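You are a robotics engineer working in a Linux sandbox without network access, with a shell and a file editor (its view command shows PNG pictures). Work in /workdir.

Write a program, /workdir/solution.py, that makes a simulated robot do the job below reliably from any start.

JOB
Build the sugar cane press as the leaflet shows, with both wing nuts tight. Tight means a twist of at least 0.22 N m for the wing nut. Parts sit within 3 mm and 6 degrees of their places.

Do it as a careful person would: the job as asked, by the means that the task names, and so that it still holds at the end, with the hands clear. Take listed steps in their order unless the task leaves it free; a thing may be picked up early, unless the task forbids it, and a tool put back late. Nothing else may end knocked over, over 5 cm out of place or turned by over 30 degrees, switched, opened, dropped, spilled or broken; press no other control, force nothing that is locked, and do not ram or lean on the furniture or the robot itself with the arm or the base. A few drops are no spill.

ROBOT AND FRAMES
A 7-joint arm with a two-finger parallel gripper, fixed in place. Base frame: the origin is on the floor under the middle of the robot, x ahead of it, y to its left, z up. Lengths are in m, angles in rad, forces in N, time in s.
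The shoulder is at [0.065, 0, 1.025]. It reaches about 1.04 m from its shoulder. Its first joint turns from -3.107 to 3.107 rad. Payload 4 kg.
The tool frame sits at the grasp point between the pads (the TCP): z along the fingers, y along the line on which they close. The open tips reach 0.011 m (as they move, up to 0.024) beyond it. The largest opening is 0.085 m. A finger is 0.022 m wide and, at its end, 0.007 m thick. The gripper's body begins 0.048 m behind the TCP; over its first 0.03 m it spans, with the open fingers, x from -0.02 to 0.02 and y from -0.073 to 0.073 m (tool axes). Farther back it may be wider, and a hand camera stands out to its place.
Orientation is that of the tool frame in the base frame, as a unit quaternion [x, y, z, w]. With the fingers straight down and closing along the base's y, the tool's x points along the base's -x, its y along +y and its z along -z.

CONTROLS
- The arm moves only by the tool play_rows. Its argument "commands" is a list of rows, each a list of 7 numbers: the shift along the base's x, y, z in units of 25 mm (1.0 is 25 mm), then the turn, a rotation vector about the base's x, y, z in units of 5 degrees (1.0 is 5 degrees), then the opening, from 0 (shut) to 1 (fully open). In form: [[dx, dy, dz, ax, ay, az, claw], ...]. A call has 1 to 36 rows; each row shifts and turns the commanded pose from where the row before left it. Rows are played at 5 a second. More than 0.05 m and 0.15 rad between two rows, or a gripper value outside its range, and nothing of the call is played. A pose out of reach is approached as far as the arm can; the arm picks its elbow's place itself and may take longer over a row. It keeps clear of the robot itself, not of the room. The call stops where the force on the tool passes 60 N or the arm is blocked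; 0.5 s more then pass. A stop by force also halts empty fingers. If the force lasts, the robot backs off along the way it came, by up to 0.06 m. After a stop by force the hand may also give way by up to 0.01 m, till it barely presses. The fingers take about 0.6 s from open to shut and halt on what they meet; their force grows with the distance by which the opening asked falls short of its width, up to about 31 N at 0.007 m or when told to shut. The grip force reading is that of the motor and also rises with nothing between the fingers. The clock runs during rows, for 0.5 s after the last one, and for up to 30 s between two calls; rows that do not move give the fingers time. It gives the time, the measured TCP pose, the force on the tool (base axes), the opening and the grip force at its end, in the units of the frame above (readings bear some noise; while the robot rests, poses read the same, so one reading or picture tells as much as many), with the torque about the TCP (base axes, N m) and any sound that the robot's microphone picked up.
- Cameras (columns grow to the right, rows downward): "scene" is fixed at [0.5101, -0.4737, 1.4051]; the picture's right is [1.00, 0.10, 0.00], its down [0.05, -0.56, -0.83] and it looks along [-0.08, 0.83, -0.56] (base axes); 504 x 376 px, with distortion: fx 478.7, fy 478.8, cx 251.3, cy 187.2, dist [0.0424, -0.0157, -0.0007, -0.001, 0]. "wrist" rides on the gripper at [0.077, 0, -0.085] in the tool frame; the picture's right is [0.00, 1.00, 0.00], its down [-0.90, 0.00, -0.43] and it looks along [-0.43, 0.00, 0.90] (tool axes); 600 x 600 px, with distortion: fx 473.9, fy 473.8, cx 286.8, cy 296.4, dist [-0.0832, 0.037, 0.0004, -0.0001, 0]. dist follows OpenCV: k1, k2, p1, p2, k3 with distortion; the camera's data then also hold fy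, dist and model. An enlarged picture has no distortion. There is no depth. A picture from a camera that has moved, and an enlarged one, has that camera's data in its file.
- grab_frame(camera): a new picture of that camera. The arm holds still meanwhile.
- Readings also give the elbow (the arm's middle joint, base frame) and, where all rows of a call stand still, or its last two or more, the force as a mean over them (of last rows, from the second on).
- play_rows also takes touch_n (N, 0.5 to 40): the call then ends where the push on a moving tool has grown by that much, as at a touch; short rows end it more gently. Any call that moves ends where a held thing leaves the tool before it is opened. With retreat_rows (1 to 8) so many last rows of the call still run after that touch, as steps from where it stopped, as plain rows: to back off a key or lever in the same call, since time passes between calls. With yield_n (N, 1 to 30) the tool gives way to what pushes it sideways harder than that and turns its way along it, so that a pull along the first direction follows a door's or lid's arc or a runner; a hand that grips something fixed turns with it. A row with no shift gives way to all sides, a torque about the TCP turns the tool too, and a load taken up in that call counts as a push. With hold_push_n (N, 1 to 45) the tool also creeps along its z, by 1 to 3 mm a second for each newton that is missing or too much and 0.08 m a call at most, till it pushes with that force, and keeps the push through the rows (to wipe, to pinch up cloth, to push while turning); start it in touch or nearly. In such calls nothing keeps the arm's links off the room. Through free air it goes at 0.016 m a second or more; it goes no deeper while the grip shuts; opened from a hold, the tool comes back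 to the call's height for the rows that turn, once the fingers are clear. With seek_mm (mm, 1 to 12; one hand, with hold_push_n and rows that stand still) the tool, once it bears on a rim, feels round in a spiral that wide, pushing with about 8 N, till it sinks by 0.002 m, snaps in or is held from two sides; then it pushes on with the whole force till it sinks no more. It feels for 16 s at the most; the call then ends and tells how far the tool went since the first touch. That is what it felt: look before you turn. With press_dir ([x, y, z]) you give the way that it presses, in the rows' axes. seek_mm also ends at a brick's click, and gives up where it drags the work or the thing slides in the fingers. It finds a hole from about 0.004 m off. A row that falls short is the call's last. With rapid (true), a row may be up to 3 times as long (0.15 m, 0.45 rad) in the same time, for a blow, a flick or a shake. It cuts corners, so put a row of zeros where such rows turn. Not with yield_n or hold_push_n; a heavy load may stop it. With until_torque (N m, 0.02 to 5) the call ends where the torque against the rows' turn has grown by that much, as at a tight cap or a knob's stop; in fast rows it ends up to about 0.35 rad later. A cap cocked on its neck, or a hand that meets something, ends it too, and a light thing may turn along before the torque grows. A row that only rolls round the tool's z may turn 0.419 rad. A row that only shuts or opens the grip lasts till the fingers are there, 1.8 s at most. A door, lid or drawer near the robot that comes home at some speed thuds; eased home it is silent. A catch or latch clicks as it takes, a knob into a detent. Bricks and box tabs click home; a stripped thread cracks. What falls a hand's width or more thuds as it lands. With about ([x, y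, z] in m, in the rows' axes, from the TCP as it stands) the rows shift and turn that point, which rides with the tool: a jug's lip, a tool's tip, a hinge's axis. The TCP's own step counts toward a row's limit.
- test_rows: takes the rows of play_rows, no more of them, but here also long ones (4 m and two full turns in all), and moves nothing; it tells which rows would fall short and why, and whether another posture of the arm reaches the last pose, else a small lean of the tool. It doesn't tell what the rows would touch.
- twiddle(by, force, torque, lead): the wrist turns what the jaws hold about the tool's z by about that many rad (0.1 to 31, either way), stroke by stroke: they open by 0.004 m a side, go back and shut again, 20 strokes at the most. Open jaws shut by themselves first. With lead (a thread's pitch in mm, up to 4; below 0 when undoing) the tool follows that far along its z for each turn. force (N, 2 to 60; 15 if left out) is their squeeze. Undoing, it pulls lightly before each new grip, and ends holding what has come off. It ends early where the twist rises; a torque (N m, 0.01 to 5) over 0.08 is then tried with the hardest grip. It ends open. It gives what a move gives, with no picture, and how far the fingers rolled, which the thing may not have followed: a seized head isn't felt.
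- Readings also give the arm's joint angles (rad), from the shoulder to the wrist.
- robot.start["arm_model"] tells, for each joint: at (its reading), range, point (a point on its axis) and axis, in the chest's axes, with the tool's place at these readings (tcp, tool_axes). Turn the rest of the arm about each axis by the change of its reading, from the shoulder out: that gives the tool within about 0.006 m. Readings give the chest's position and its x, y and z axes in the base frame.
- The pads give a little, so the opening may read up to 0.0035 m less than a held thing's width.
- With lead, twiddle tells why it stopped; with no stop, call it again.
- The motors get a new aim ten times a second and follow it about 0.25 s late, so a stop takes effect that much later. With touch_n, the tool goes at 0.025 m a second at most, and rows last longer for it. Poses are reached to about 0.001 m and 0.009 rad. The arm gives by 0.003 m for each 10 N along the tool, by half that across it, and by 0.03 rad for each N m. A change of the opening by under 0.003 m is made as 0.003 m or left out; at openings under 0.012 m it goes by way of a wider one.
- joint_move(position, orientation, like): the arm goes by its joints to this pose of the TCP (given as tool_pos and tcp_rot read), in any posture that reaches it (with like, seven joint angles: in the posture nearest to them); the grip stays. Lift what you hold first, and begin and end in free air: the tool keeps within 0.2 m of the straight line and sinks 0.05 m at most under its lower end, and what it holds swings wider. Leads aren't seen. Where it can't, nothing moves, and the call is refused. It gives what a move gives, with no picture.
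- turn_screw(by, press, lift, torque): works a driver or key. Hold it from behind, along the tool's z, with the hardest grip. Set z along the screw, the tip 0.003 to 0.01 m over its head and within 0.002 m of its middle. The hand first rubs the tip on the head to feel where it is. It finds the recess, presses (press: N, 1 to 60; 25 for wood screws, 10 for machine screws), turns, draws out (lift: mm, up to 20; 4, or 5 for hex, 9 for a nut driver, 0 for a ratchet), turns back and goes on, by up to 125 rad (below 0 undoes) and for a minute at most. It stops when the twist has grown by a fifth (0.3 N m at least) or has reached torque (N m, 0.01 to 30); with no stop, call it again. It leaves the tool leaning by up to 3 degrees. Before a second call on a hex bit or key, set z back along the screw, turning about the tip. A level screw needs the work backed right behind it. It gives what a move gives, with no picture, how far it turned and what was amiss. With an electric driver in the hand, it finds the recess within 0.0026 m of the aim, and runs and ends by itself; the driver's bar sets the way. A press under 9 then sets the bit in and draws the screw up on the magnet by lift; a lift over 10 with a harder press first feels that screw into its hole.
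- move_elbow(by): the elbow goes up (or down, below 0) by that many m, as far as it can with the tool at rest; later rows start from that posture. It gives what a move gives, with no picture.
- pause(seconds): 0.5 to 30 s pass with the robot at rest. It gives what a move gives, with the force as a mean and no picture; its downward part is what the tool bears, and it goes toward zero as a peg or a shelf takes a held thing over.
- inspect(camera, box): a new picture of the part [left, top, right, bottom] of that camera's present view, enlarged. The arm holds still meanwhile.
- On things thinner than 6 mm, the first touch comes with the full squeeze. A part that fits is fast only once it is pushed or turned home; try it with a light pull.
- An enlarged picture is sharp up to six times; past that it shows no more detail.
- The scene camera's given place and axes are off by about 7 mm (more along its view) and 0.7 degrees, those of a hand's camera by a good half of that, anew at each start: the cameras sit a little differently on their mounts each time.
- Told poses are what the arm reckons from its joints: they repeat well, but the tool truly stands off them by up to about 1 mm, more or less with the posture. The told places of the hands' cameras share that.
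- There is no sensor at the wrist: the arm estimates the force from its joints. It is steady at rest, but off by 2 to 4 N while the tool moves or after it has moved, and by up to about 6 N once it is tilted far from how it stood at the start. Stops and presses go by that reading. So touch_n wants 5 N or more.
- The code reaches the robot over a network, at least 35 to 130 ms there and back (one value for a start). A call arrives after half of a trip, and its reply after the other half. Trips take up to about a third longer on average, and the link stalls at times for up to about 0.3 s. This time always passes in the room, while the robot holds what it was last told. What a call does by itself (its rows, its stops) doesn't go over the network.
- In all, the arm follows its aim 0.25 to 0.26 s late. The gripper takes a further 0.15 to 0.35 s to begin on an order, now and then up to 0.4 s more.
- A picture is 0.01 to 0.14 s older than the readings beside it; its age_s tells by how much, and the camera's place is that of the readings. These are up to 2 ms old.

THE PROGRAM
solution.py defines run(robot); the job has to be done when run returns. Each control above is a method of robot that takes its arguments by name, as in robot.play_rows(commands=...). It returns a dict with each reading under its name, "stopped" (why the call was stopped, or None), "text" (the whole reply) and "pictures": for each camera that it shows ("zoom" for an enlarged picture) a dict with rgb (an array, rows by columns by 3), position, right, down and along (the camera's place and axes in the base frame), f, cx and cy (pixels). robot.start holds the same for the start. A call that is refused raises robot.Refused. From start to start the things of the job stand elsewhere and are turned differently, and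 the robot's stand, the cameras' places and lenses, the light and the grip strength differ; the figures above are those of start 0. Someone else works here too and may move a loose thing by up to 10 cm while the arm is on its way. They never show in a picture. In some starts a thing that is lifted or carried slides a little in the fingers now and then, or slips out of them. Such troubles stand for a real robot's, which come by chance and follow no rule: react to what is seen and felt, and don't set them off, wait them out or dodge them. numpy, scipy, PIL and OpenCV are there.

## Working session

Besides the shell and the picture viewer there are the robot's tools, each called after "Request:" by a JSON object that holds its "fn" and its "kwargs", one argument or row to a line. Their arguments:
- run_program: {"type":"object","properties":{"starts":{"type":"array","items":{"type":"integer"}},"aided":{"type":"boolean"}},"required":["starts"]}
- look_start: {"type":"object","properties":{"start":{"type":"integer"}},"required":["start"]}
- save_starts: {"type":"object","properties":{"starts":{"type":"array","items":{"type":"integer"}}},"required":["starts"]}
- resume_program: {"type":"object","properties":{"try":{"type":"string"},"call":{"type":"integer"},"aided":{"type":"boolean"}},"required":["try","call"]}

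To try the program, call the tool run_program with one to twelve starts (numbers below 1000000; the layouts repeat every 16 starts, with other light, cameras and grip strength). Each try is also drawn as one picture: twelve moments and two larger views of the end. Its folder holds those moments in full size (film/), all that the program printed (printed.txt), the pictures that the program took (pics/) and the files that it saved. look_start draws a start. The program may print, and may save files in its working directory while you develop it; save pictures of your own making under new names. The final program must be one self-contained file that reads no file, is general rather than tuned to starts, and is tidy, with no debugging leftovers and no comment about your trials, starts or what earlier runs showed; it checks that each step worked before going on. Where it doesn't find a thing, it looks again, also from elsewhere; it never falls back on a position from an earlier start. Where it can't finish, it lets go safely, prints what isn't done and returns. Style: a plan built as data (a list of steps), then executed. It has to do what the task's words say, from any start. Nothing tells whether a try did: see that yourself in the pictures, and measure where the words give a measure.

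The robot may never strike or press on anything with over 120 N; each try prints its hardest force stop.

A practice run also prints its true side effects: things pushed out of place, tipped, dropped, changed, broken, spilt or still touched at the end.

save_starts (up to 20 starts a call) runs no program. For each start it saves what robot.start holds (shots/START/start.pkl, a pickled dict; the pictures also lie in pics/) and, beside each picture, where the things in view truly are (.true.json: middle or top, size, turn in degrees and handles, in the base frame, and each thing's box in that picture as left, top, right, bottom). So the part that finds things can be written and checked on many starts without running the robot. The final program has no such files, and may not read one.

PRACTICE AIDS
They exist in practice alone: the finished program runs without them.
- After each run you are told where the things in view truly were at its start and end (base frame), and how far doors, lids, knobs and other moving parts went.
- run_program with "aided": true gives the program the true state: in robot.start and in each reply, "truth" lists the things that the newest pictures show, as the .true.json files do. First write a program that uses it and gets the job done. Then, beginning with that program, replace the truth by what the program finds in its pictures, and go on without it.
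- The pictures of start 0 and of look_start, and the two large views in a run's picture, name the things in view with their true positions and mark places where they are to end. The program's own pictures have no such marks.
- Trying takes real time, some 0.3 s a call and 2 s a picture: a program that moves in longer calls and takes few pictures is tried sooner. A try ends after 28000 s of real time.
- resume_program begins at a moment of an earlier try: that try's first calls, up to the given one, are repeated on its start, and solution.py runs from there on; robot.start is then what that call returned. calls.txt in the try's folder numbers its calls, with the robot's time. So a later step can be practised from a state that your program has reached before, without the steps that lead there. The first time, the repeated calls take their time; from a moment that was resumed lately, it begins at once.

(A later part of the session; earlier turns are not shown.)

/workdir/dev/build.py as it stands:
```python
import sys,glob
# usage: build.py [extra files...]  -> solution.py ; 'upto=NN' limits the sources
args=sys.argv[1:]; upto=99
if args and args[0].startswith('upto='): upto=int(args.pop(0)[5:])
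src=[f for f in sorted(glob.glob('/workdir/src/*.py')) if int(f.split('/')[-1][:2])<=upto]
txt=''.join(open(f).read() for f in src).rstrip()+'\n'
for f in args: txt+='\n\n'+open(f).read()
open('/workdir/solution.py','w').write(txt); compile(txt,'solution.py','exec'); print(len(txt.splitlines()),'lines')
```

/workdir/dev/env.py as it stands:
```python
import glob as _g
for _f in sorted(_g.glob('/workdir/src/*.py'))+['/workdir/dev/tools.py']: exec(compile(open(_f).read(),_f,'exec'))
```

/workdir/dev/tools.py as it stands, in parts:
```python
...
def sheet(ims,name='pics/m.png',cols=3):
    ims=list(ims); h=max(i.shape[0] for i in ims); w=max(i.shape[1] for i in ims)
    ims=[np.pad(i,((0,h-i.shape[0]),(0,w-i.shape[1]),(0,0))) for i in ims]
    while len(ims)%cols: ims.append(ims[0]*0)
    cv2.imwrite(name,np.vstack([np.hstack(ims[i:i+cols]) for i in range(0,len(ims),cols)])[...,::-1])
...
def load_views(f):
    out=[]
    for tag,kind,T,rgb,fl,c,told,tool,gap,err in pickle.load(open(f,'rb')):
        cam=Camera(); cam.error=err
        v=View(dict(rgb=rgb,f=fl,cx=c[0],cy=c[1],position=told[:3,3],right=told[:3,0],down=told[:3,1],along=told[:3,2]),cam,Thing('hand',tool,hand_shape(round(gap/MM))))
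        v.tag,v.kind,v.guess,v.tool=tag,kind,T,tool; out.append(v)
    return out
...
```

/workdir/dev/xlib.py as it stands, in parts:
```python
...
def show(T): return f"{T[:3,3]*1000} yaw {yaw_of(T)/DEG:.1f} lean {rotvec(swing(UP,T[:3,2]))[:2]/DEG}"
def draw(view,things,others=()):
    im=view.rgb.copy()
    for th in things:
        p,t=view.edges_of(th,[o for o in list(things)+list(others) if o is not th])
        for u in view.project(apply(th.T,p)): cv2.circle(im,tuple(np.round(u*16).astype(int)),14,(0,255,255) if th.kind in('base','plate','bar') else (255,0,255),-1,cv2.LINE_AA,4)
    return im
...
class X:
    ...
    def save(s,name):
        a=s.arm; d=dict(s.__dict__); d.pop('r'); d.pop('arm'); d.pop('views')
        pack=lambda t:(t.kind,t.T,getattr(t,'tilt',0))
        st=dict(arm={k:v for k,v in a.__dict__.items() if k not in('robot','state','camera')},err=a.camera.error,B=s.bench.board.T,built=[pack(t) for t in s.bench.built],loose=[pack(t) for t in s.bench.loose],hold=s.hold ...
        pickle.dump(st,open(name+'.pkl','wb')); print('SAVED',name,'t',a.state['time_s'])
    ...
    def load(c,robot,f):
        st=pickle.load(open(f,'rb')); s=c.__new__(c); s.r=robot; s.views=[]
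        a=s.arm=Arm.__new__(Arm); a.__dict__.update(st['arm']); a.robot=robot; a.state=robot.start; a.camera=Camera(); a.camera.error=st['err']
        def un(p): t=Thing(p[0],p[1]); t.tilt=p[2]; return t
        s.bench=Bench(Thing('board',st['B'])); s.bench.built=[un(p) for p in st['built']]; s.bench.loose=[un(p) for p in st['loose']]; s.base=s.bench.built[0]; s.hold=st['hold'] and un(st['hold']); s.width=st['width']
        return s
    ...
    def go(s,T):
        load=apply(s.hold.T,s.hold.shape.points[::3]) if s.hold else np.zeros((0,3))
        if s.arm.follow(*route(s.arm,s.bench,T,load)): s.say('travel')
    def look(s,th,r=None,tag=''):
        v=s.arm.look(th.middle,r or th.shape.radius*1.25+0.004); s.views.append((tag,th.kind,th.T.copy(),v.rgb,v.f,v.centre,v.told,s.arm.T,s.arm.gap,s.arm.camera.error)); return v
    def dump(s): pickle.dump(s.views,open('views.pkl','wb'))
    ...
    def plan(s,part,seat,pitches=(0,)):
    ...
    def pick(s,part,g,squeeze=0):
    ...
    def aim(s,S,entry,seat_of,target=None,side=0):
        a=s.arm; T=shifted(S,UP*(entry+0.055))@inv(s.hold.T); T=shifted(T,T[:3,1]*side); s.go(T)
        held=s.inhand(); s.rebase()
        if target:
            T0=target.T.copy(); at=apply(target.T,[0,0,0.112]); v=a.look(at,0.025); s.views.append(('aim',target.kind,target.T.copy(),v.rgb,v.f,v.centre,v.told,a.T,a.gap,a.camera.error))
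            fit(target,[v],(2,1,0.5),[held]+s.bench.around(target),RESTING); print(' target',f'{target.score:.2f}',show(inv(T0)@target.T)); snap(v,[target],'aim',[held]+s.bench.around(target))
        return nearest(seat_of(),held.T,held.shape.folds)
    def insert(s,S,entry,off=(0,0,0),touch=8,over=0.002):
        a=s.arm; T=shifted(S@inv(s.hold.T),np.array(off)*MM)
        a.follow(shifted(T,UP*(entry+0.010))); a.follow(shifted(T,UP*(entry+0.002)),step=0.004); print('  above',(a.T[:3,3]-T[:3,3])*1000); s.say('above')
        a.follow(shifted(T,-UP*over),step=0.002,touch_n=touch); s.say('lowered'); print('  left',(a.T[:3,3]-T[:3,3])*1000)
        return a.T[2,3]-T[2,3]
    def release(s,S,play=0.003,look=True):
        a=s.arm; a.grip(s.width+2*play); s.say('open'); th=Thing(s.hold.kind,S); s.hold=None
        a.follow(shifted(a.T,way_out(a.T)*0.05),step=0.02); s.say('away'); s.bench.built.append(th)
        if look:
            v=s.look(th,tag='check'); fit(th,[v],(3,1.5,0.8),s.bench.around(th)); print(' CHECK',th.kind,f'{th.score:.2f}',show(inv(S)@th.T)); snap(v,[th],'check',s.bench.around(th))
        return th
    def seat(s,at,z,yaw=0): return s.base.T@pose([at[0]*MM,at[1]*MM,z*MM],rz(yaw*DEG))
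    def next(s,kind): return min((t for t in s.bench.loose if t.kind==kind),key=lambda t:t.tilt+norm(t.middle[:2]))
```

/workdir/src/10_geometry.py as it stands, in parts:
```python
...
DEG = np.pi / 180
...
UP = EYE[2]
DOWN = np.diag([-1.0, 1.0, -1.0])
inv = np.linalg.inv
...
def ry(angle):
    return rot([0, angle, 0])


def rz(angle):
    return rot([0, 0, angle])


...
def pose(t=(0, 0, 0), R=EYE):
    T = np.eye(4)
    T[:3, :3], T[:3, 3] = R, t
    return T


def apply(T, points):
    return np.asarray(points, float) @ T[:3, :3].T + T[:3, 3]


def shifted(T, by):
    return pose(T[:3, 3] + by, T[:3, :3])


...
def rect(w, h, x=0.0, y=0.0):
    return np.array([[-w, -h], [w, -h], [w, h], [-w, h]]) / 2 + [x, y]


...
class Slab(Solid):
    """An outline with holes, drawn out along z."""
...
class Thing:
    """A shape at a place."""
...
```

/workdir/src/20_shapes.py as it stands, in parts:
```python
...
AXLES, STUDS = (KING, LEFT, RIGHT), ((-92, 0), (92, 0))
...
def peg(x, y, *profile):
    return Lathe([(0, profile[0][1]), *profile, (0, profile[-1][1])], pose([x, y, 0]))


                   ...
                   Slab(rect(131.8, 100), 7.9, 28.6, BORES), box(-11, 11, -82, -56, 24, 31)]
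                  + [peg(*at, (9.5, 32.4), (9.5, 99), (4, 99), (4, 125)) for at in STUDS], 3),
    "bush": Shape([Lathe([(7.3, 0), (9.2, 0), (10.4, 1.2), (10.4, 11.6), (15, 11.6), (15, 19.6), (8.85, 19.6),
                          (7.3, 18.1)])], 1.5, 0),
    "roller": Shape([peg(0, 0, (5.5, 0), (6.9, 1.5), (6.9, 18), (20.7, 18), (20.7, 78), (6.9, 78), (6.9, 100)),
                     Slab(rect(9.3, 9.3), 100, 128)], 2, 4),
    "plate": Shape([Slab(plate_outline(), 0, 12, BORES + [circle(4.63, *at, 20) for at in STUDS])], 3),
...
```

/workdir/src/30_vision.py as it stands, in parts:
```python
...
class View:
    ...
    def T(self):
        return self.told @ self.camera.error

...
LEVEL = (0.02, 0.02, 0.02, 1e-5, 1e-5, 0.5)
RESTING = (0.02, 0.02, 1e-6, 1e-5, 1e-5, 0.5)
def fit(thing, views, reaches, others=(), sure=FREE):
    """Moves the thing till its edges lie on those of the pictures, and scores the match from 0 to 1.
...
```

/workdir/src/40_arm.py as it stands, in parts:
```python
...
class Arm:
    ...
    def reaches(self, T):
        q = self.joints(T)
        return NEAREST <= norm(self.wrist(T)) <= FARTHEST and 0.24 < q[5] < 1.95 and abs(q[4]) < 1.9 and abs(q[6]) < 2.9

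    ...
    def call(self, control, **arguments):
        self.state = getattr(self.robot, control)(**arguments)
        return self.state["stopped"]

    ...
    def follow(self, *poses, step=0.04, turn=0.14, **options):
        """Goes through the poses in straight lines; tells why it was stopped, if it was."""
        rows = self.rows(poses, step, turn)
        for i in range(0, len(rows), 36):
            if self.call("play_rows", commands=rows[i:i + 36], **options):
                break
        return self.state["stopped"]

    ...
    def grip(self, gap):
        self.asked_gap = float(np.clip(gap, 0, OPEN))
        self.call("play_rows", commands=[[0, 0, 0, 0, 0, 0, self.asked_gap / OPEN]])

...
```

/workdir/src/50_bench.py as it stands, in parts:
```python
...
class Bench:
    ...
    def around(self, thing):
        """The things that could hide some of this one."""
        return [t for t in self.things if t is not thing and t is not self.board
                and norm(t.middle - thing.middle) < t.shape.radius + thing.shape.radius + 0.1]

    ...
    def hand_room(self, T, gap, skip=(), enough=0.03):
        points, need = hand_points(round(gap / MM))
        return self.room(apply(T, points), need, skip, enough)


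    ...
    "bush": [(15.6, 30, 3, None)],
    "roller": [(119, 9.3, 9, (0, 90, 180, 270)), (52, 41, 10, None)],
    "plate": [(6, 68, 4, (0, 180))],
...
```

Request:
{"fn": "resume_program", "kwargs": {
  "try": "012_start6",
  "call": 130,
  "aided": true
}}

```text
start 6: the program ran to its end; ended at 203 s after 50 calls; force stops 0; side effects: none; picture: runs/013_start6/film.png
truly, at the start (base frame, m): red press base middle [0.486, -0.034, 0.817], turned -89.0 degrees; brass bush middle [0.285, 0.183, 0.762], turned -143.0 degrees; brass bush middle [0.294, 0.237, 0.762], turned 82.0 degrees; fluted roller middle [0.485, 0.255, 0.816], turned 171.0 degrees; iron gear middle [0.377, -0.225, 0.758], turned -142.0 degrees; brass bush middle [0.398, 0.346, 0.762], turned 57.0 degrees; brass bush middle [0.488, 0.353, 0.762], turned -4.0 degrees; fluted roller middle [0.567, 0.389, 0.816], turned -23.0 degrees; iron gear middle [0.277, -0.257, 0.756], turned -135.0 degrees; brass bush middle [0.542, 0.3, 0.762], turned 156.0 degrees; brass bush middle [0.613, 0.246, 0.762], turned -46.0 degrees; fluted roller middle [0.562, 0.151, 0.816], turned 128.0 degrees; iron gear middle [0.43, -0.406, 0.758], turned -104.0 degrees; red top plate middle [0.568, -0.303, 0.766], turned -89.0 degrees; turning bar middle [0.336, -0.036, 0.787], turned -89.0 degrees; wing nut middle [0.597, -0.045, 0.76], turned -144.0 degrees
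truly, at the end (base frame, m): red press base middle [0.486, -0.034, 0.817], turned -89.0 degrees; fluted roller middle [0.512, -0.033, 0.84], turned 90.0 degrees; iron gear middle [0.377, -0.225, 0.758], turned -142.0 degrees; brass bush middle [0.488, 0.353, 0.762], turned -4.0 degrees; fluted roller middle [0.481, -0.064, 0.84], turned -168.0 degrees; iron gear middle [0.276, -0.257, 0.755], turned -135.0 degrees; brass bush middle [0.542, 0.3, 0.762], turned 156.0 degrees; brass bush middle [0.613, 0.246, 0.762], turned -46.0 degrees; fluted roller middle [0.481, -0.003, 0.84], turned 12.0 degrees; iron gear middle [0.43, -0.406, 0.758], turned -104.0 degrees; red top plate middle [0.495, -0.035, 0.862], turned -89.0 degrees; turning bar middle [0.336, -0.036, 0.787], turned -89.0 degrees; wing nut middle [0.595, -0.046, 0.76], turned -144.0 degrees; wing nut middle [0.37, -0.46, 0.76], turned -119.0 degrees; green work board middle [0.451, -0.034, 0.756], turned -89.0 degrees; bar rest middle [0.34, -0.036, 0.762], turned -89.0 degrees
```

```bash
cd /workdir; ls runs; python3 - <<'E'
exec(open('/workdir/dev/env.py').read())
O=pickle.load(open(sorted(glob.glob('runs/*/noise.pkl'))[-1],'rb'))
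M0=pose([0.0768,0,-0.0855],np.array([[0,1,0],[-0.9026,0,-0.4305],[-0.4305,0,0.9026]]).T)
np.set_printoptions(precision=2)
f=lambda k:np.array([k(o) for o in O])
cmd=f(lambda o:o['cmd']); tool=f(lambda o:o['tool'][:3,3])*1000; told=f(lambda o:(o['told']@inv(M0))[:3,3])*1000; vis=f(lambda o:(o['pl']@o['c']@inv(o['err'])@inv(M0))[:3,3])*1000
c=lambda a:a-a.mean(0)
for i in range(len(O)): print(cmd[i],'vis-cmd',c(vis-cmd)[i],'tool-vis',c(tool-vis)[i],'told-vis',c(told-vis)[i],round(O[i]['sc'],2))
print((vis-cmd).std(0),(tool-vis).std(0),(told-vis).std(0))
E
```

```text
002_start0
003_start0
004_start0
005_start0
006_start0
007_start0
009_start0
010_start6
011_start6
012_start6
013_start6
[0. 0. 0.] vis-cmd [0.22 0.01 0.25] tool-vis [-0.04 -0.05 -0.  ] told-vis [-0.01 -0.02 -0.16] 0.57
[0. 0. 0.] vis-cmd [0.26 0.01 0.25] tool-vis [-0.08 -0.05 -0.01] told-vis [-0.05 -0.02 -0.16] 0.57
[0.3 0.  0. ] vis-cmd [ 0.02 -0.02  0.25] tool-vis [-0.13 -0.02 -0.  ] told-vis [-0.1   0.01 -0.16] 0.57
[0.6 0.  0. ] vis-cmd [-0.35  0.01  0.25] tool-vis [-0.07 -0.05 -0.  ] told-vis [-0.03 -0.02 -0.17] 0.58
[0.9 0.  0. ] vis-cmd [0.34 0.41 0.19] tool-vis [ 0.04  0.05 -0.14] told-vis [-0.06 -0.11 -0.1 ] 0.58
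[1.2 0.  0. ] vis-cmd [-0.04  0.42  0.21] tool-vis [ 0.12 -0.05 -0.16] told-vis [ 0.04 -0.21 -0.21] 0.58
[1.5 0.  0. ] vis-cmd [-0.33  0.38  0.29] tool-vis [ 0.11 -0.01 -0.24] told-vis [ 0.04 -0.17 -0.19] 0.59
[1.8 0.  0. ] vis-cmd [-0.59  0.41  0.2 ] tool-vis [ 0.07  0.05 -0.16] told-vis [-0.02 -0.21 -0.21] 0.58
[1.8 0.3 0. ] vis-cmd [-0.61  0.1   0.22] tool-vis [ 0.1   0.07 -0.17] told-vis [ 0.01 -0.2  -0.22] 0.58
[1.8 0.6 0. ] vis-cmd [0.38 0.19 0.16] tool-vis [-0.1  -0.22  0.08] told-vis [-0.01 -0.01 -0.09] 0.59
[1.8 0.9 0. ] vis-cmd [ 0.33 -0.15  0.19] tool-vis [-0.04 -0.28  0.05] told-vis [ 0.05  0.04 -0.11] 0.59
[1.8 1.2 0. ] vis-cmd [ 0.35 -0.43  0.21] tool-vis [-0.07 -0.31  0.04] told-vis [ 0.02  0.01 -0.03] 0.59
[1.8 1.5 0. ] vis-cmd [-0.    0.24  0.23] tool-vis [-0.01 -0.07 -0.09] told-vis [ 0.05 -0.05  0.15] 0.59
[1.8 1.8 0. ] vis-cmd [ 0.   -0.14  0.18] tool-vis [-0.02  0.01 -0.04] told-vis [0.05 0.04 0.2 ] 0.59
[2.18 1.4  1.92] vis-cmd [-0.38  0.25 -0.61] tool-vis [-0.12  0.01 -0.06] told-vis [ 0.01  0.06 -0.01] 0.6
[ 2.49 -0.2   3.01] vis-cmd [ 0.06 -0.41 -0.13] tool-vis [ 0.13  0.08 -0.23] told-vis [ 0.   -0.09 -0.19] 0.58
[6.4  2.64 0.89] vis-cmd [-0.12 -0.35 -0.28] tool-vis [ 0.   -0.02  0.33] told-vis [0.3  0.41 0.37] 0.53
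[2.61 0.77 1.02] vis-cmd [ 0.46  0.16 -0.09] tool-vis [ 0.12 -0.06 -0.08] told-vis [ 0.   -0.13 -0.14] 0.58
[-4.37  0.11 -2.72] vis-cmd [ 0.31 -0.3  -0.28] tool-vis [-0.16  0.56  0.55] told-vis [-0.12  0.6   0.7 ] 0.56
[-6.56 -1.52 -3.67] vis-cmd [ 0.28 -0.49 -0.54] tool-vis [-0.14  0.18 -0.05] told-vis [ 0.01 -0.06  0.22] 0.59
[-5.33  1.61 -4.05] vis-cmd [-0.03  0.11 -0.9 ] tool-vis [-0.06 -0.05  0.4 ] told-vis [0.05 0.09 0.55] 0.6
[-1.23 -0.39 -3.  ] vis-cmd [-0.25  0.19 -0.31] tool-vis [-0.14  0.06 -0.04] told-vis [-0.03  0.12  0.03] 0.58
[ 1.48 -0.11 -5.23] vis-cmd [ 0.28 -0.41  0.43] tool-vis [ 0.23  0.09 -0.15] told-vis [0.06 0.04 0.01] 0.57
[-1.28 -1.48 -4.57] vis-cmd [-0.58 -0.2  -0.36] tool-vis [0.25 0.05 0.17] told-vis [-0.28 -0.11 -0.07] 0.57
[0.33 0.29 0.34] [0.11 0.16 0.19] [0.1  0.18 0.24]
```

```bash
cd /workdir && cat > dev/x2.py <<'E'
def run(robot):
    x=X.load(robot,'/workdir/runs/012_start6/plate.pkl'); a=x.arm
    pl=x.bench.built[-1]; rng=np.random.default_rng(0); cmd=np.zeros(3); out=[]
    a.follow(shifted(a.T,UP*0.0)); a.grip(0.085)
    pts=[(0,0,z) for z in range(0,100,10)]+[(0,u,50) for u in range(-40,41,10)]+[(u,0,50) for u in range(-40,41,10)]
    for p in pts:
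        m=p-cmd
        a.call('play_rows',commands=[[m[0]/50,m[1]/50,m[2]/50,0,0,0,1.0]]*2+[[0,0,0,0,0,0,1]]); cmd=cmd+m
        v=a.look(pl.middle,0.11); th=fit(Thing('plate',pl.T),[v],(3,1.5,0.8,0.5),x.bench.around(pl),LEVEL)
        c=inv(th.T)@v.T   # camera in plate frame
        out.append(dict(cmd=cmd.copy(),tool=a.T,told=v.told,c=c,q=a.q,pl=pl.T,err=a.camera.error,sc=th.score,d=th.T[:3,3]-pl.T[:3,3]))
    pickle.dump(out,open('noise.pkl','wb'))
E
python3 dev/build.py dev/xlib.py dev/x2.py
```

```text
829 lines
```

Request:
{"fn": "resume_program", "kwargs": {
  "try": "012_start6",
  "call": 130,
  "aided": true
}}

```text
start 6: the program ran to its end; ended at 218 s after 58 calls; force stops 0; side effects: none; picture: runs/014_start6/film.png
truly, at the start (base frame, m): red press base middle [0.486, -0.034, 0.817], turned -89.0 degrees; brass bush middle [0.285, 0.183, 0.762], turned -143.0 degrees; brass bush middle [0.294, 0.237, 0.762], turned 82.0 degrees; fluted roller middle [0.485, 0.255, 0.816], turned 171.0 degrees; iron gear middle [0.377, -0.225, 0.758], turned -142.0 degrees; brass bush middle [0.398, 0.346, 0.762], turned 57.0 degrees; brass bush middle [0.488, 0.353, 0.762], turned -4.0 degrees; fluted roller middle [0.567, 0.389, 0.816], turned -23.0 degrees; iron gear middle [0.277, -0.257, 0.756], turned -135.0 degrees; brass bush middle [0.542, 0.3, 0.762], turned 156.0 degrees; brass bush middle [0.613, 0.246, 0.762], turned -46.0 degrees; fluted roller middle [0.562, 0.151, 0.816], turned 128.0 degrees; iron gear middle [0.43, -0.406, 0.758], turned -104.0 degrees; red top plate middle [0.568, -0.303, 0.766], turned -89.0 degrees; turning bar middle [0.336, -0.036, 0.787], turned -89.0 degrees; wing nut middle [0.597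, -0.045, 0.76], turned -144.0 degrees
truly, at the end (base frame, m): red press base middle [0.486, -0.034, 0.817], turned -89.0 degrees; fluted roller middle [0.512, -0.033, 0.84], turned 90.0 degrees; iron gear middle [0.377, -0.225, 0.758], turned -142.0 degrees; brass bush middle [0.488, 0.353, 0.762], turned -4.0 degrees; fluted roller middle [0.481, -0.064, 0.84], turned -168.0 degrees; iron gear middle [0.276, -0.257, 0.755], turned -135.0 degrees; brass bush middle [0.542, 0.3, 0.762], turned 156.0 degrees; brass bush middle [0.613, 0.246, 0.762], turned -46.0 degrees; fluted roller middle [0.481, -0.003, 0.84], turned 12.0 degrees; iron gear middle [0.43, -0.406, 0.758], turned -104.0 degrees; red top plate middle [0.495, -0.035, 0.862], turned -89.0 degrees; turning bar middle [0.336, -0.036, 0.787], turned -89.0 degrees; wing nut middle [0.595, -0.046, 0.76], turned -144.0 degrees; wing nut middle [0.37, -0.46, 0.76], turned -119.0 degrees; green work board middle [0.451, -0.034, 0.756], turned -89.0 degrees; bar rest middle [0.34, -0.036, 0.762], turned -89.0 degrees
```

```bash
cd /workdir; python3 - <<'E'
exec(open('/workdir/dev/env.py').read())
O=pickle.load(open(sorted(glob.glob('runs/*/noise.pkl'))[-1],'rb'))
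M0=pose([0.0768,0,-0.0855],np.array([[0,1,0],[-0.9026,0,-0.4305],[-0.4305,0,0.9026]]).T)
np.set_printoptions(precision=2)
f=lambda k:np.array([k(o) for o in O])
cmd=f(lambda o:o['cmd']); tool=f(lambda o:o['tool'][:3,3])*1000; told=f(lambda o:(o['told']@inv(M0))[:3,3])*1000; vis=told-f(lambda o:o['d'])*1000
c=lambda a:a-a.mean(0)
for i in range(len(O)): print(cmd[i],'vis-cmd',c(vis-cmd)[i],'tool-vis',c(tool-vis)[i],'told-vis',c(told-vis)[i],'tool-told',(tool-told)[i],round(O[i]['sc'],2))
print((vis-cmd).std(0),(tool-vis).std(0),(told-vis).std(0),(tool-cmd).std(0),(told-cmd).std(0))
E
```

```text
[0. 0. 0.] vis-cmd [ 0.25 -0.2   0.21] tool-vis [-0.08  0.39 -0.25] told-vis [ 0.1   0.23 -0.26] tool-told [-0.19 -0.32  0.03] 0.6
[ 0.  0. 10.] vis-cmd [ 0.23 -0.24  0.28] tool-vis [-0.16  0.14 -0.01] told-vis [0.16 0.31 0.  ] tool-told [-0.33 -0.65 -0.  ] 0.64
[ 0.  0. 20.] vis-cmd [-0.13 -0.23 -0.12] tool-vis [-0.   -0.08  0.19] told-vis [-0.12 -0.21  0.1 ] tool-told [ 0.11 -0.35  0.1 ] 0.65
[ 0.  0. 30.] vis-cmd [-0.17 -0.33  0.49] tool-vis [-0.06  0.12 -0.13] told-vis [-0.13  0.16 -0.15] tool-told [ 0.06 -0.51  0.03] 0.65
[ 0.  0. 40.] vis-cmd [ 0.51  0.19 -0.26] tool-vis [-0.04  0.2   0.12] told-vis [-0.04 -0.04  0.03] tool-told [ 0.   -0.24  0.11] 0.64
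[ 0.  0. 50.] vis-cmd [-0.29 -0.16  0.34] tool-vis [ 0.16 -0.05 -0.18] told-vis [-0.11 -0.1   0.01] tool-told [ 0.26 -0.42 -0.17] 0.66
[ 0.  0. 60.] vis-cmd [-0.25 -0.17 -0.2 ] tool-vis [ 0.12 -0.14 -0.04] told-vis [0.04 0.01 0.16] tool-told [ 0.07 -0.63 -0.18] 0.67
[ 0.  0. 70.] vis-cmd [-0.33 -0.16  0.21] tool-vis [ 0.19 -0.04 -0.15] told-vis [-0.18 -0.22 -0.28] tool-told [ 0.38 -0.31  0.14] 0.66
[ 0.  0. 80.] vis-cmd [0.1  0.14 0.27] tool-vis [ 0.17 -0.15 -0.31] told-vis [-0.03  0.18 -0.13] tool-told [ 0.2  -0.81 -0.16] 0.67
[ 0.  0. 90.] vis-cmd [-0.01  0.32  0.09] tool-vis [ 0.08 -0.13  0.27] told-vis [-0.07 -0.33  0.13] tool-told [ 0.15 -0.28  0.16] 0.66
[  0. -40.  50.] vis-cmd [-0.26 -0.43  0.27] tool-vis [ 0.03  0.02 -0.  ] told-vis [ 0.16  0.3  -0.18] tool-told [-0.14 -0.76  0.19] 0.67
[  0. -30.  50.] vis-cmd [-0.14 -0.35  0.11] tool-vis [0.11 0.15 0.05] told-vis [-0.01 -0.12 -0.07] tool-told [ 0.11 -0.21  0.14] 0.67
[  0. -20.  50.] vis-cmd [0.01 0.05 0.25] tool-vis [-0.05  0.25 -0.28] told-vis [-0.08  0.18 -0.11] tool-told [ 0.03 -0.41 -0.16] 0.67
[  0. -10.  50.] vis-cmd [-0.06 -0.14 -0.16] tool-vis [-0.27  0.03  0.02] told-vis [ 0.22 -0.23  0.11] tool-told [-0.5  -0.22 -0.07] 0.65
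[ 0.  0. 50.] vis-cmd [ 0.29 -0.21 -0.23] tool-vis [-0.02  0.    0.09] told-vis [ 0.03 -0.04  0.19] tool-told [-0.06 -0.43 -0.08] 0.67
[ 0. 10. 50.] vis-cmd [-0.09  0.01 -0.27] tool-vis [ 0.05 -0.11  0.13] told-vis [-0.13 -0.07  0.12] tool-told [ 0.18 -0.52  0.03] 0.65
[ 0. 20. 50.] vis-cmd [ 0.02  0.54 -0.18] tool-vis [-0.05  0.05  0.14] told-vis [-0.16 -0.14 -0.  ] tool-told [ 0.1  -0.29  0.16] 0.65
[ 0. 30. 50.] vis-cmd [ 0.2   0.39 -0.43] tool-vis [-0.03 -0.19  0.1 ] told-vis [ 0.05 -0.03 -0.1 ] tool-told [-0.09 -0.64  0.21] 0.64
[ 0. 40. 50.] vis-cmd [ 0.16  0.01 -0.27] tool-vis [-0.29 -0.12  0.13] told-vis [0.02 0.11 0.21] tool-told [-0.31 -0.71 -0.06] 0.64
[-40.   0.  50.] vis-cmd [-0.11 -0.17  0.17] tool-vis [-0.02 -0.14  0.09] told-vis [0.09 0.07 0.03] tool-told [-0.11 -0.68  0.07] 0.62
[-30.   0.  50.] vis-cmd [-0.09  0.12 -0.52] tool-vis [-0.04 -0.33  0.28] told-vis [-0.18 -0.28  0.37] tool-told [ 0.14 -0.52 -0.07] 0.67
[-20.   0.  50.] vis-cmd [ 0.33  0.22 -0.67] tool-vis [ 0.04 -0.13  0.33] told-vis [-0.23 -0.07  0.23] tool-told [ 0.26 -0.54  0.11] 0.67
[-10.   0.  50.] vis-cmd [0.24 0.31 0.17] tool-vis [-0.38 -0.02 -0.11] told-vis [ 0.17  0.23 -0.22] tool-told [-0.54 -0.73  0.12] 0.65
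[ 0.  0. 50.] vis-cmd [ 0.04  0.48 -0.03] tool-vis [0.13 0.11 0.19] told-vis [-0.15 -0.13 -0.11] tool-told [ 0.27 -0.24  0.31] 0.67
[10.  0. 50.] vis-cmd [-0.14 -0.25 -0.19] tool-vis [ 0.11 -0.16  0.16] told-vis [ 0.07 -0.    0.35] tool-told [ 0.03 -0.63 -0.18] 0.62
[20.  0. 50.] vis-cmd [-0.    0.15  0.31] tool-vis [ 0.17  0.14 -0.45] told-vis [ 0.32  0.19 -0.05] tool-told [-0.15 -0.53 -0.38] 0.61
[30.  0. 50.] vis-cmd [-0.34  0.45  0.06] tool-vis [0.21 0.04 0.11] told-vis [ 0.26 -0.18  0.13] tool-told [-0.05 -0.26 -0.01] 0.61
[40.  0. 50.] vis-cmd [ 0.02 -0.36  0.29] tool-vis [-0.06  0.15 -0.52] told-vis [-0.08  0.22 -0.52] tool-told [ 0.02 -0.54  0.01] 0.59
[0.21 0.28 0.29] [0.14 0.15 0.21] [0.14 0.18 0.19] [0.19 0.3  0.2 ] [0.26 0.28 0.21]
```

```bash
cd /workdir && head -14 runs/012_start6/calls.txt && cat > dev/x2.py <<'E'
def run(robot):
    x=X.load(robot,'/workdir/runs/012_start6/cal.pkl'); a=x.arm
    ro=[t for t in x.bench.loose if t.kind=='roller'][0]
    bu=[t for t in x.bench.loose if t.kind=='bush'][2]
    def view(c,h,p,d):
        R=rz(h*DEG)@ry(-(p-25.4)*DEG)@DOWN
        T=pose(c-d*R@a.mount[:3,2]-R@a.mount[:3,3],R); print(h,p,a.reaches(T),x.bench.hand_room(T,0.085))
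        if a.reaches(T) and x.bench.hand_room(T,0.085)>0.01: x.go(T); return True
    def shot(th,at,r,tag):
        v=a.look(apply(th.T,at),r); x.views.append((tag,th.kind,th.T.copy(),v.rgb,v.f,v.centre,v.told,a.T,a.gap,a.camera.error))
    for h,p in ((100,72),(150,60),(290,72)):
        if view(ro.middle,h,p,0.25):
            shot(ro,[0,0,0.064],0.07,'all')
            for z in (0.015,0.11): shot(ro,[0,0,z],0.03,'part')
    for h,p in ((100,70),(290,70)):
        if view(bu.middle+UP*0.02,h,p,0.22): shot(bu,[0,0,0.01],0.02,'bush')
    for h,p in ((110,70),(250,70)):
        if view(apply(x.base.T,[0.092,0,0.11]),h,p,0.2): shot(x.base,[0.092,0,0.11],0.02,'stud')
    x.dump()
E
python3 dev/build.py dev/xlib.py dev/x2.py
```

```text
1 1.0 s play_rows
2 4.5 s joint_move
3 4.6 s inspect
4 7.6 s play_rows
5 7.7 s inspect
6 10.8 s play_rows
7 10.9 s inspect
8 13.9 s play_rows
9 13.9 s inspect
10 16.9 s play_rows
11 17.0 s inspect
12 21.6 s play_rows
13 21.7 s inspect
14 22.8 s play_rows
836 lines
```

Request:
{"fn": "resume_program", "kwargs": {
  "try": "012_start6",
  "call": 11,
  "aided": true
}}

```text
start 6: the program ran to its end; ended at 35 s after 12 calls; force stops 0; side effects: none; picture: runs/015_start6/film.png
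truly, at the start (base frame, m): red press base middle [0.486, -0.034, 0.817], turned -89.0 degrees; brass bush middle [0.285, 0.183, 0.762], turned -143.0 degrees; brass bush middle [0.294, 0.237, 0.762], turned 82.0 degrees; fluted roller middle [0.485, 0.255, 0.816], turned 171.0 degrees; iron gear middle [0.377, -0.225, 0.758], turned -142.0 degrees; brass bush middle [0.398, 0.346, 0.762], turned 57.0 degrees; brass bush middle [0.488, 0.353, 0.762], turned -4.0 degrees; fluted roller middle [0.567, 0.389, 0.816], turned -23.0 degrees; iron gear middle [0.277, -0.257, 0.756], turned -135.0 degrees; brass bush middle [0.542, 0.3, 0.762], turned 156.0 degrees; brass bush middle [0.613, 0.246, 0.762], turned -46.0 degrees; fluted roller middle [0.562, 0.151, 0.816], turned 128.0 degrees; iron gear middle [0.43, -0.406, 0.758], turned -104.0 degrees; red top plate middle [0.568, -0.303, 0.766], turned -89.0 degrees; turning bar middle [0.336, -0.036, 0.787], turned -89.0 degrees; wing nut middle [0.597, -0.045, 0.76], turned -144.0 degrees
truly, at the end (base frame, m): red press base middle [0.486, -0.034, 0.817], turned -89.0 degrees; brass bush middle [0.285, 0.183, 0.762], turned -143.0 degrees; brass bush middle [0.294, 0.237, 0.762], turned 82.0 degrees; fluted roller middle [0.485, 0.255, 0.816], turned 171.0 degrees; iron gear middle [0.377, -0.225, 0.758], turned -142.0 degrees; brass bush middle [0.398, 0.346, 0.762], turned 57.0 degrees; brass bush middle [0.488, 0.353, 0.762], turned -4.0 degrees; fluted roller middle [0.567, 0.389, 0.816], turned -23.0 degrees; iron gear middle [0.277, -0.257, 0.756], turned -135.0 degrees; brass bush middle [0.542, 0.3, 0.762], turned 156.0 degrees; brass bush middle [0.613, 0.246, 0.762], turned -46.0 degrees; fluted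 roller middle [0.562, 0.151, 0.816], turned 128.0 degrees; iron gear middle [0.43, -0.406, 0.758], turned -104.0 degrees; red top plate middle [0.568, -0.303, 0.766], turned -89.0 degrees; turning bar middle [0.336, -0.036, 0.787], turned -89.0 degrees; wing nut middle [0.597, -0.045, 0.76], turned -144.0 degrees
100 72 True -0.0003437252301881134
150 60 True 0.017187426198141585
290 72 True 0.03
100 70 True -0.006592000000000001
290 70 True 0.03
110 70 False 0.03
250 70 True 0.03
```

```bash
cd /workdir && python3 - <<'E'
exec(open('/workdir/dev/env.py').read())
V=load_views(sorted(glob.glob('runs/*/views.pkl'))[-1]); ims=[]
for v in V:
    th=fit(Thing(v.kind,v.guess),[u for u in V if u.kind==v.kind and (u.tool==v.tool).all()],(3,1.5,0.8),sure=RESTING if v.kind=='base' else LEVEL); print(v.tag,show(th.T),th.score); ims.append(draw(v,[th]))
sheet(ims,cols=4)
E
```

```text
all [483.88 255.41 752.33] yaw 168.6 lean [ 0. -0.] 0.3913763992483476
part [483.88 255.41 752.33] yaw 168.6 lean [ 0. -0.] 0.3913763992483476
part [483.88 255.41 752.33] yaw 168.6 lean [ 0. -0.] 0.3913763992483476
all [485.61 254.39 753.01] yaw 173.4 lean [-0.  0.] 0.4064641260212507
part [485.61 254.39 753.01] yaw 173.4 lean [-0.  0.] 0.4064641260212507
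part [485.61 254.39 753.01] yaw 173.4 lean [-0.  0.] 0.4064641260212507
bush [398.3  346.83 753.02] yaw 57.0 lean [0. 0.] 0.7166022843669906
stud [495.71 -34.92 757.62] yaw -89.4 lean [ 0. -0.] 0.431254990999911
```

View /workdir/pics/m.png

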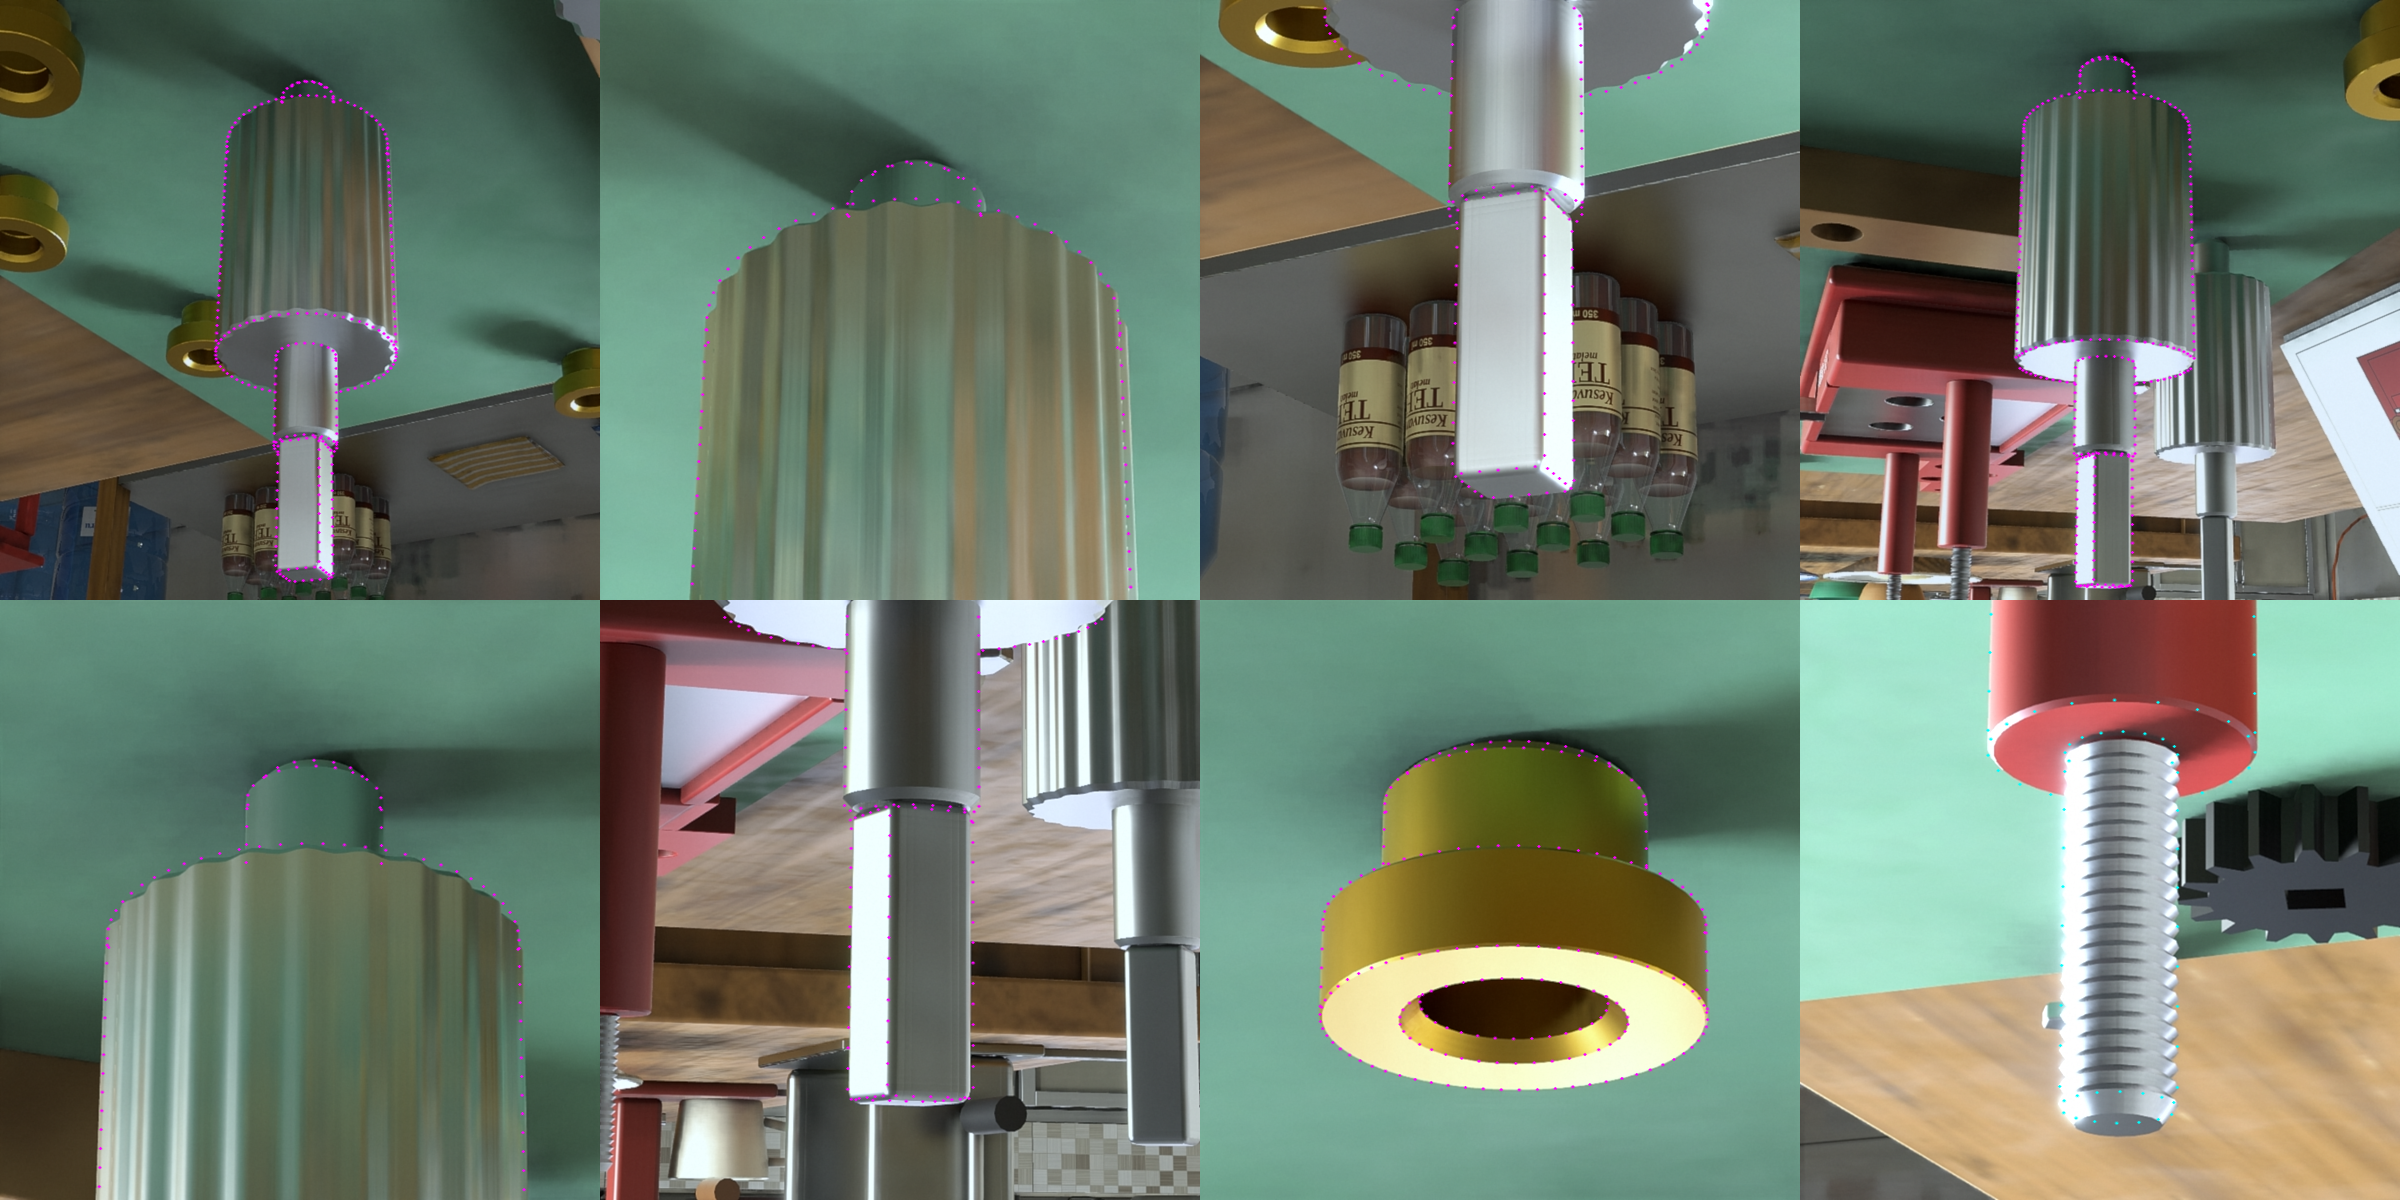

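```bash
cd /workdir && python3 - <<'E'
s=open('src/20_shapes.py').read()
s=s.replace('''peg(0, 0, (5.5, 0), (6.9, 1.5), (6.9, 18), (20.7, 18), (20.7, 78), (6.9, 78), (6.9, 100)),
                     Slab(rect(9.3, 9.3), 100, 128)]''','''peg(0, 0, (5.5, 0), (7, 1.5), (7, 18.2), (20.5, 18.2), (20.5, 77.9), (7, 77.9), (7, 98.8)),
                     Slab(rect(9.4, 9.4), 99.8, 127.7)]''')
s=s.replace("(9.5, 32.4), (9.5, 99), (4, 99), (4, 125))","(9.5, 32.4), (9.5, 99.2), (3.9, 99.5), (3.9, 124.5), (3, 125.7))")
open('src/20_shapes.py','w').write(s)
s=open('src/50_bench.py').read()
s=s.replace("(119, 9.3, 9,","(119, 9.6, 9,")
open('src/50_bench.py','w').write(s)
E
cat > dev/x2.py <<'E'
def run(robot):
    x=X.load(robot,'/workdir/runs/012_start6/plate.pkl'); a=x.arm; rollers=[t for t in x.bench.built if t.kind=='roller']
    x.base.T[2,3]=0.7576
    for r,at in zip(rollers,AXLES): r.T[2,3]=0.7576+0.0186
    x.bench.built[-1].T[2,3]=0.7576+0.0995
    try:
        for r,at,off in zip(rollers,AXLES,((0,0,0),(1,0,0),(0,1.5,0))):
            p=x.next('bush'); print('== top bush',at,off); g,S=x.plan(p,x.seat(at,99.9)); x.pick(p,g)
            S=x.aim(S,0.0467,lambda:x.seat(at,99.9),r); print('  roller in base',show(inv(x.base.T)@r.T))
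            left=x.insert(S,0.0467,off,touch=15,over=0.003)
            if left>0.005: x.insert(S,0.0467,touch=15)
            x.release(S)
        x.save('bushes')
    finally: x.dump()
E
python3 dev/build.py dev/xlib.py dev/x2.py
```

```text
831 lines
```

Request:
{"fn": "resume_program", "kwargs": {
  "try": "012_start6",
  "call": 130,
  "aided": true
}}

```text
start 6: the program ran to its end; ended at 264 s after 57 calls; force stops 0; side effects: none; picture: runs/016_start6/film.png
truly, at the start (base frame, m): red press base middle [0.486, -0.034, 0.817], turned -89.0 degrees; brass bush middle [0.285, 0.183, 0.762], turned -143.0 degrees; brass bush middle [0.294, 0.237, 0.762], turned 82.0 degrees; fluted roller middle [0.485, 0.255, 0.816], turned 171.0 degrees; iron gear middle [0.377, -0.225, 0.758], turned -142.0 degrees; brass bush middle [0.398, 0.346, 0.762], turned 57.0 degrees; brass bush middle [0.488, 0.353, 0.762], turned -4.0 degrees; fluted roller middle [0.567, 0.389, 0.816], turned -23.0 degrees; iron gear middle [0.277, -0.257, 0.756], turned -135.0 degrees; brass bush middle [0.542, 0.3, 0.762], turned 156.0 degrees; brass bush middle [0.613, 0.246, 0.762], turned -46.0 degrees; fluted roller middle [0.562, 0.151, 0.816], turned 128.0 degrees; iron gear middle [0.43, -0.406, 0.758], turned -104.0 degrees; red top plate middle [0.568, -0.303, 0.766], turned -89.0 degrees; turning bar middle [0.336, -0.036, 0.787], turned -89.0 degrees; wing nut middle [0.597, -0.045, 0.76], turned -144.0 degrees
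truly, at the end (base frame, m): red press base middle [0.486, -0.034, 0.817], turned -89.0 degrees; fluted roller middle [0.512, -0.033, 0.84], turned 90.0 degrees; iron gear middle [0.377, -0.225, 0.758], turned -142.0 degrees; brass bush middle [0.512, -0.033, 0.866], turned -120.0 degrees; fluted roller middle [0.481, -0.064, 0.84], turned -168.0 degrees; iron gear middle [0.276, -0.257, 0.755], turned -135.0 degrees; brass bush middle [0.481, -0.003, 0.866], turned 45.0 degrees; brass bush middle [0.614, 0.247, 0.762], turned -47.0 degrees; fluted roller middle [0.481, -0.003, 0.84], turned 12.0 degrees; iron gear middle [0.43, -0.406, 0.758], turned -104.0 degrees; red top plate middle [0.497, -0.034, 0.862], turned -90.0 degrees; turning bar middle [0.336, -0.036, 0.787], turned -89.0 degrees; wing nut middle [0.595, -0.046, 0.76], turned -144.0 degrees; wing nut middle [0.37, -0.46, 0.76], turned -119.0 degrees; green work board middle [0.451, -0.034, 0.756], turned -89.0 degrees; bar rest middle [0.34, -0.036, 0.762], turned -89.0 degrees
.09 0.69 0.  ] yaw -2.0 lean [-0.    0.01]
  roller in base [-31.28 -14.47  18.6 ] yaw 101.8 lean [ 0.14 -0.17]
  above [ 0.02  0.57 48.12]
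  [224.3] above: z 940.0 F [ 4.7  3.  -2.6] M [-0.23  0.83  0.12] gap 30.0 gf 34.2 q3 0.16 q7 -1.16 stop= 
  [230.1] lowered: z 893.5 F [ 1.5  1.1 11. ] M [-0.03  0.6   0.23] gap 30.0 gf 33.9 q3 0.16 q7 -1.15 stop= 
  left [-0.28  0.17  1.62]
  [231.7] open: z 893.5 F [4.  0.  0.4] M [0.14 0.52 0.23] gap 35.6 gf 0.1 q3 0.16 q7 -1.15 stop= 
  [232.9] away: z 938.8 F [3.3 1.2 0.3] M [ 0.08  0.48 -0.06] gap 35.6 gf 0.0 q3 0.17 q7 -1.17 stop= 
 CHECK bush 0.69 [ 0.61 -0.83  1.52] yaw -0.0 lean [0.16 1.21]
== top bush (31.11, -15.55) (0, 1.5, 0)
 look bush 0.80 [-0.2  -0.68  0.3 ] yaw 0.0 lean [-1.09  0.36]
 look bush 0.73 [-0.27 -0.72  0.18] yaw 0.0 lean [-1.11  0.4 ]
  [241.0] down: z 787.2 F [ 2.9 -0.6  0.2] M [0.16 0.42 0.16] gap 39.6 gf 0.0 q3 -0.20 q7 -0.04 stop= 
  err [-0.44  0.09  1.48] yaw 0.1 lean [-0.01 -0.1 ]
  [242.2] grip: z 788.0 F [2.6 0.  0. ] M [0.1  0.41 0.1 ] gap 28.8 gf 33.8 q3 -0.20 q7 -0.03 stop= 
  [243.6] lift: z 818.0 F [ 2.8  0.1 -0.9] M [ 0.21  0.36 -0.09] gap 0.0 gf 27.6 q3 -0.21 q7 -0.03 stop=stopped in row 3: the held thing left the tool; the commande 
 inhand 0.08 shift in tool [0.62 2.18 1.09] turn [-3.7   8.4  -0.06]
 inhand 0.07 shift in tool [-10.69   4.54  13.84] turn [-21.32   2.21   1.71]
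 base 0.60 [0.26 0.54 1.04] yaw -0.1 lean [0. 0.]
 target 0.34 [ 0.11 -0.13  0.  ] yaw -2.7 lean [ 0. -0.]
  roller in base [ 30.6  -15.25  18.6 ] yaw -80.7 lean [ 0.06 -0.07]
  above [ 0.33 -0.38 48.19]
  [250.2] above: z 951.9 F [ 1.  -0.3 -2.4] M [0.03 0.29 0.16] gap 0.0 gf 27.2 q3 -0.29 q7 1.07 stop= 
  [254.7] lowered: z 922.6 F [ 0.7  0.3 -1.3] M [0.06 0.29 0.08] gap 0.0 gf 27.4 q3 -0.28 q7 1.06 stop=stopped in row 20: the force on the tool changed by as much  
  left [ 0.93 -0.18 18.89]
  above [-0.37 -0.28 48.39]
  [256.4] above: z 952.1 F [ 0.1  0.8 -0.1] M [-0.07 -0.03  0.09] gap 0.0 gf 27.6 q3 -0.29 q7 1.07 stop= 
  [261.4] lowered: z 922.8 F [ 1.8  0.7 -0.4] M [0.   0.29 0.01] gap 0.0 gf 27.1 q3 -0.28 q7 1.06 stop=stopped in row 22: the force on the tool changed by as much  
  left [ 1.03  0.12 19.09]
  [262.6] open: z 922.6 F [ 1.5  0.  -1.9] M [0.04 0.38 0.02] gap 36.0 gf 0.0 q3 -0.28 q7 1.06 stop= 
  [263.8] away: z 967.3 F [ 1.5  0.5 -2.6] M [0.03 0.42 0.15] gap 36.0 gf 0.0 q3 -0.28 q7 1.09 stop= 
 CHECK bush 0.05 [ -6.92 -14.32  -3.79] yaw 0.1 lean [-1.45  9.  ]
SAVED bushes t 263.8
```

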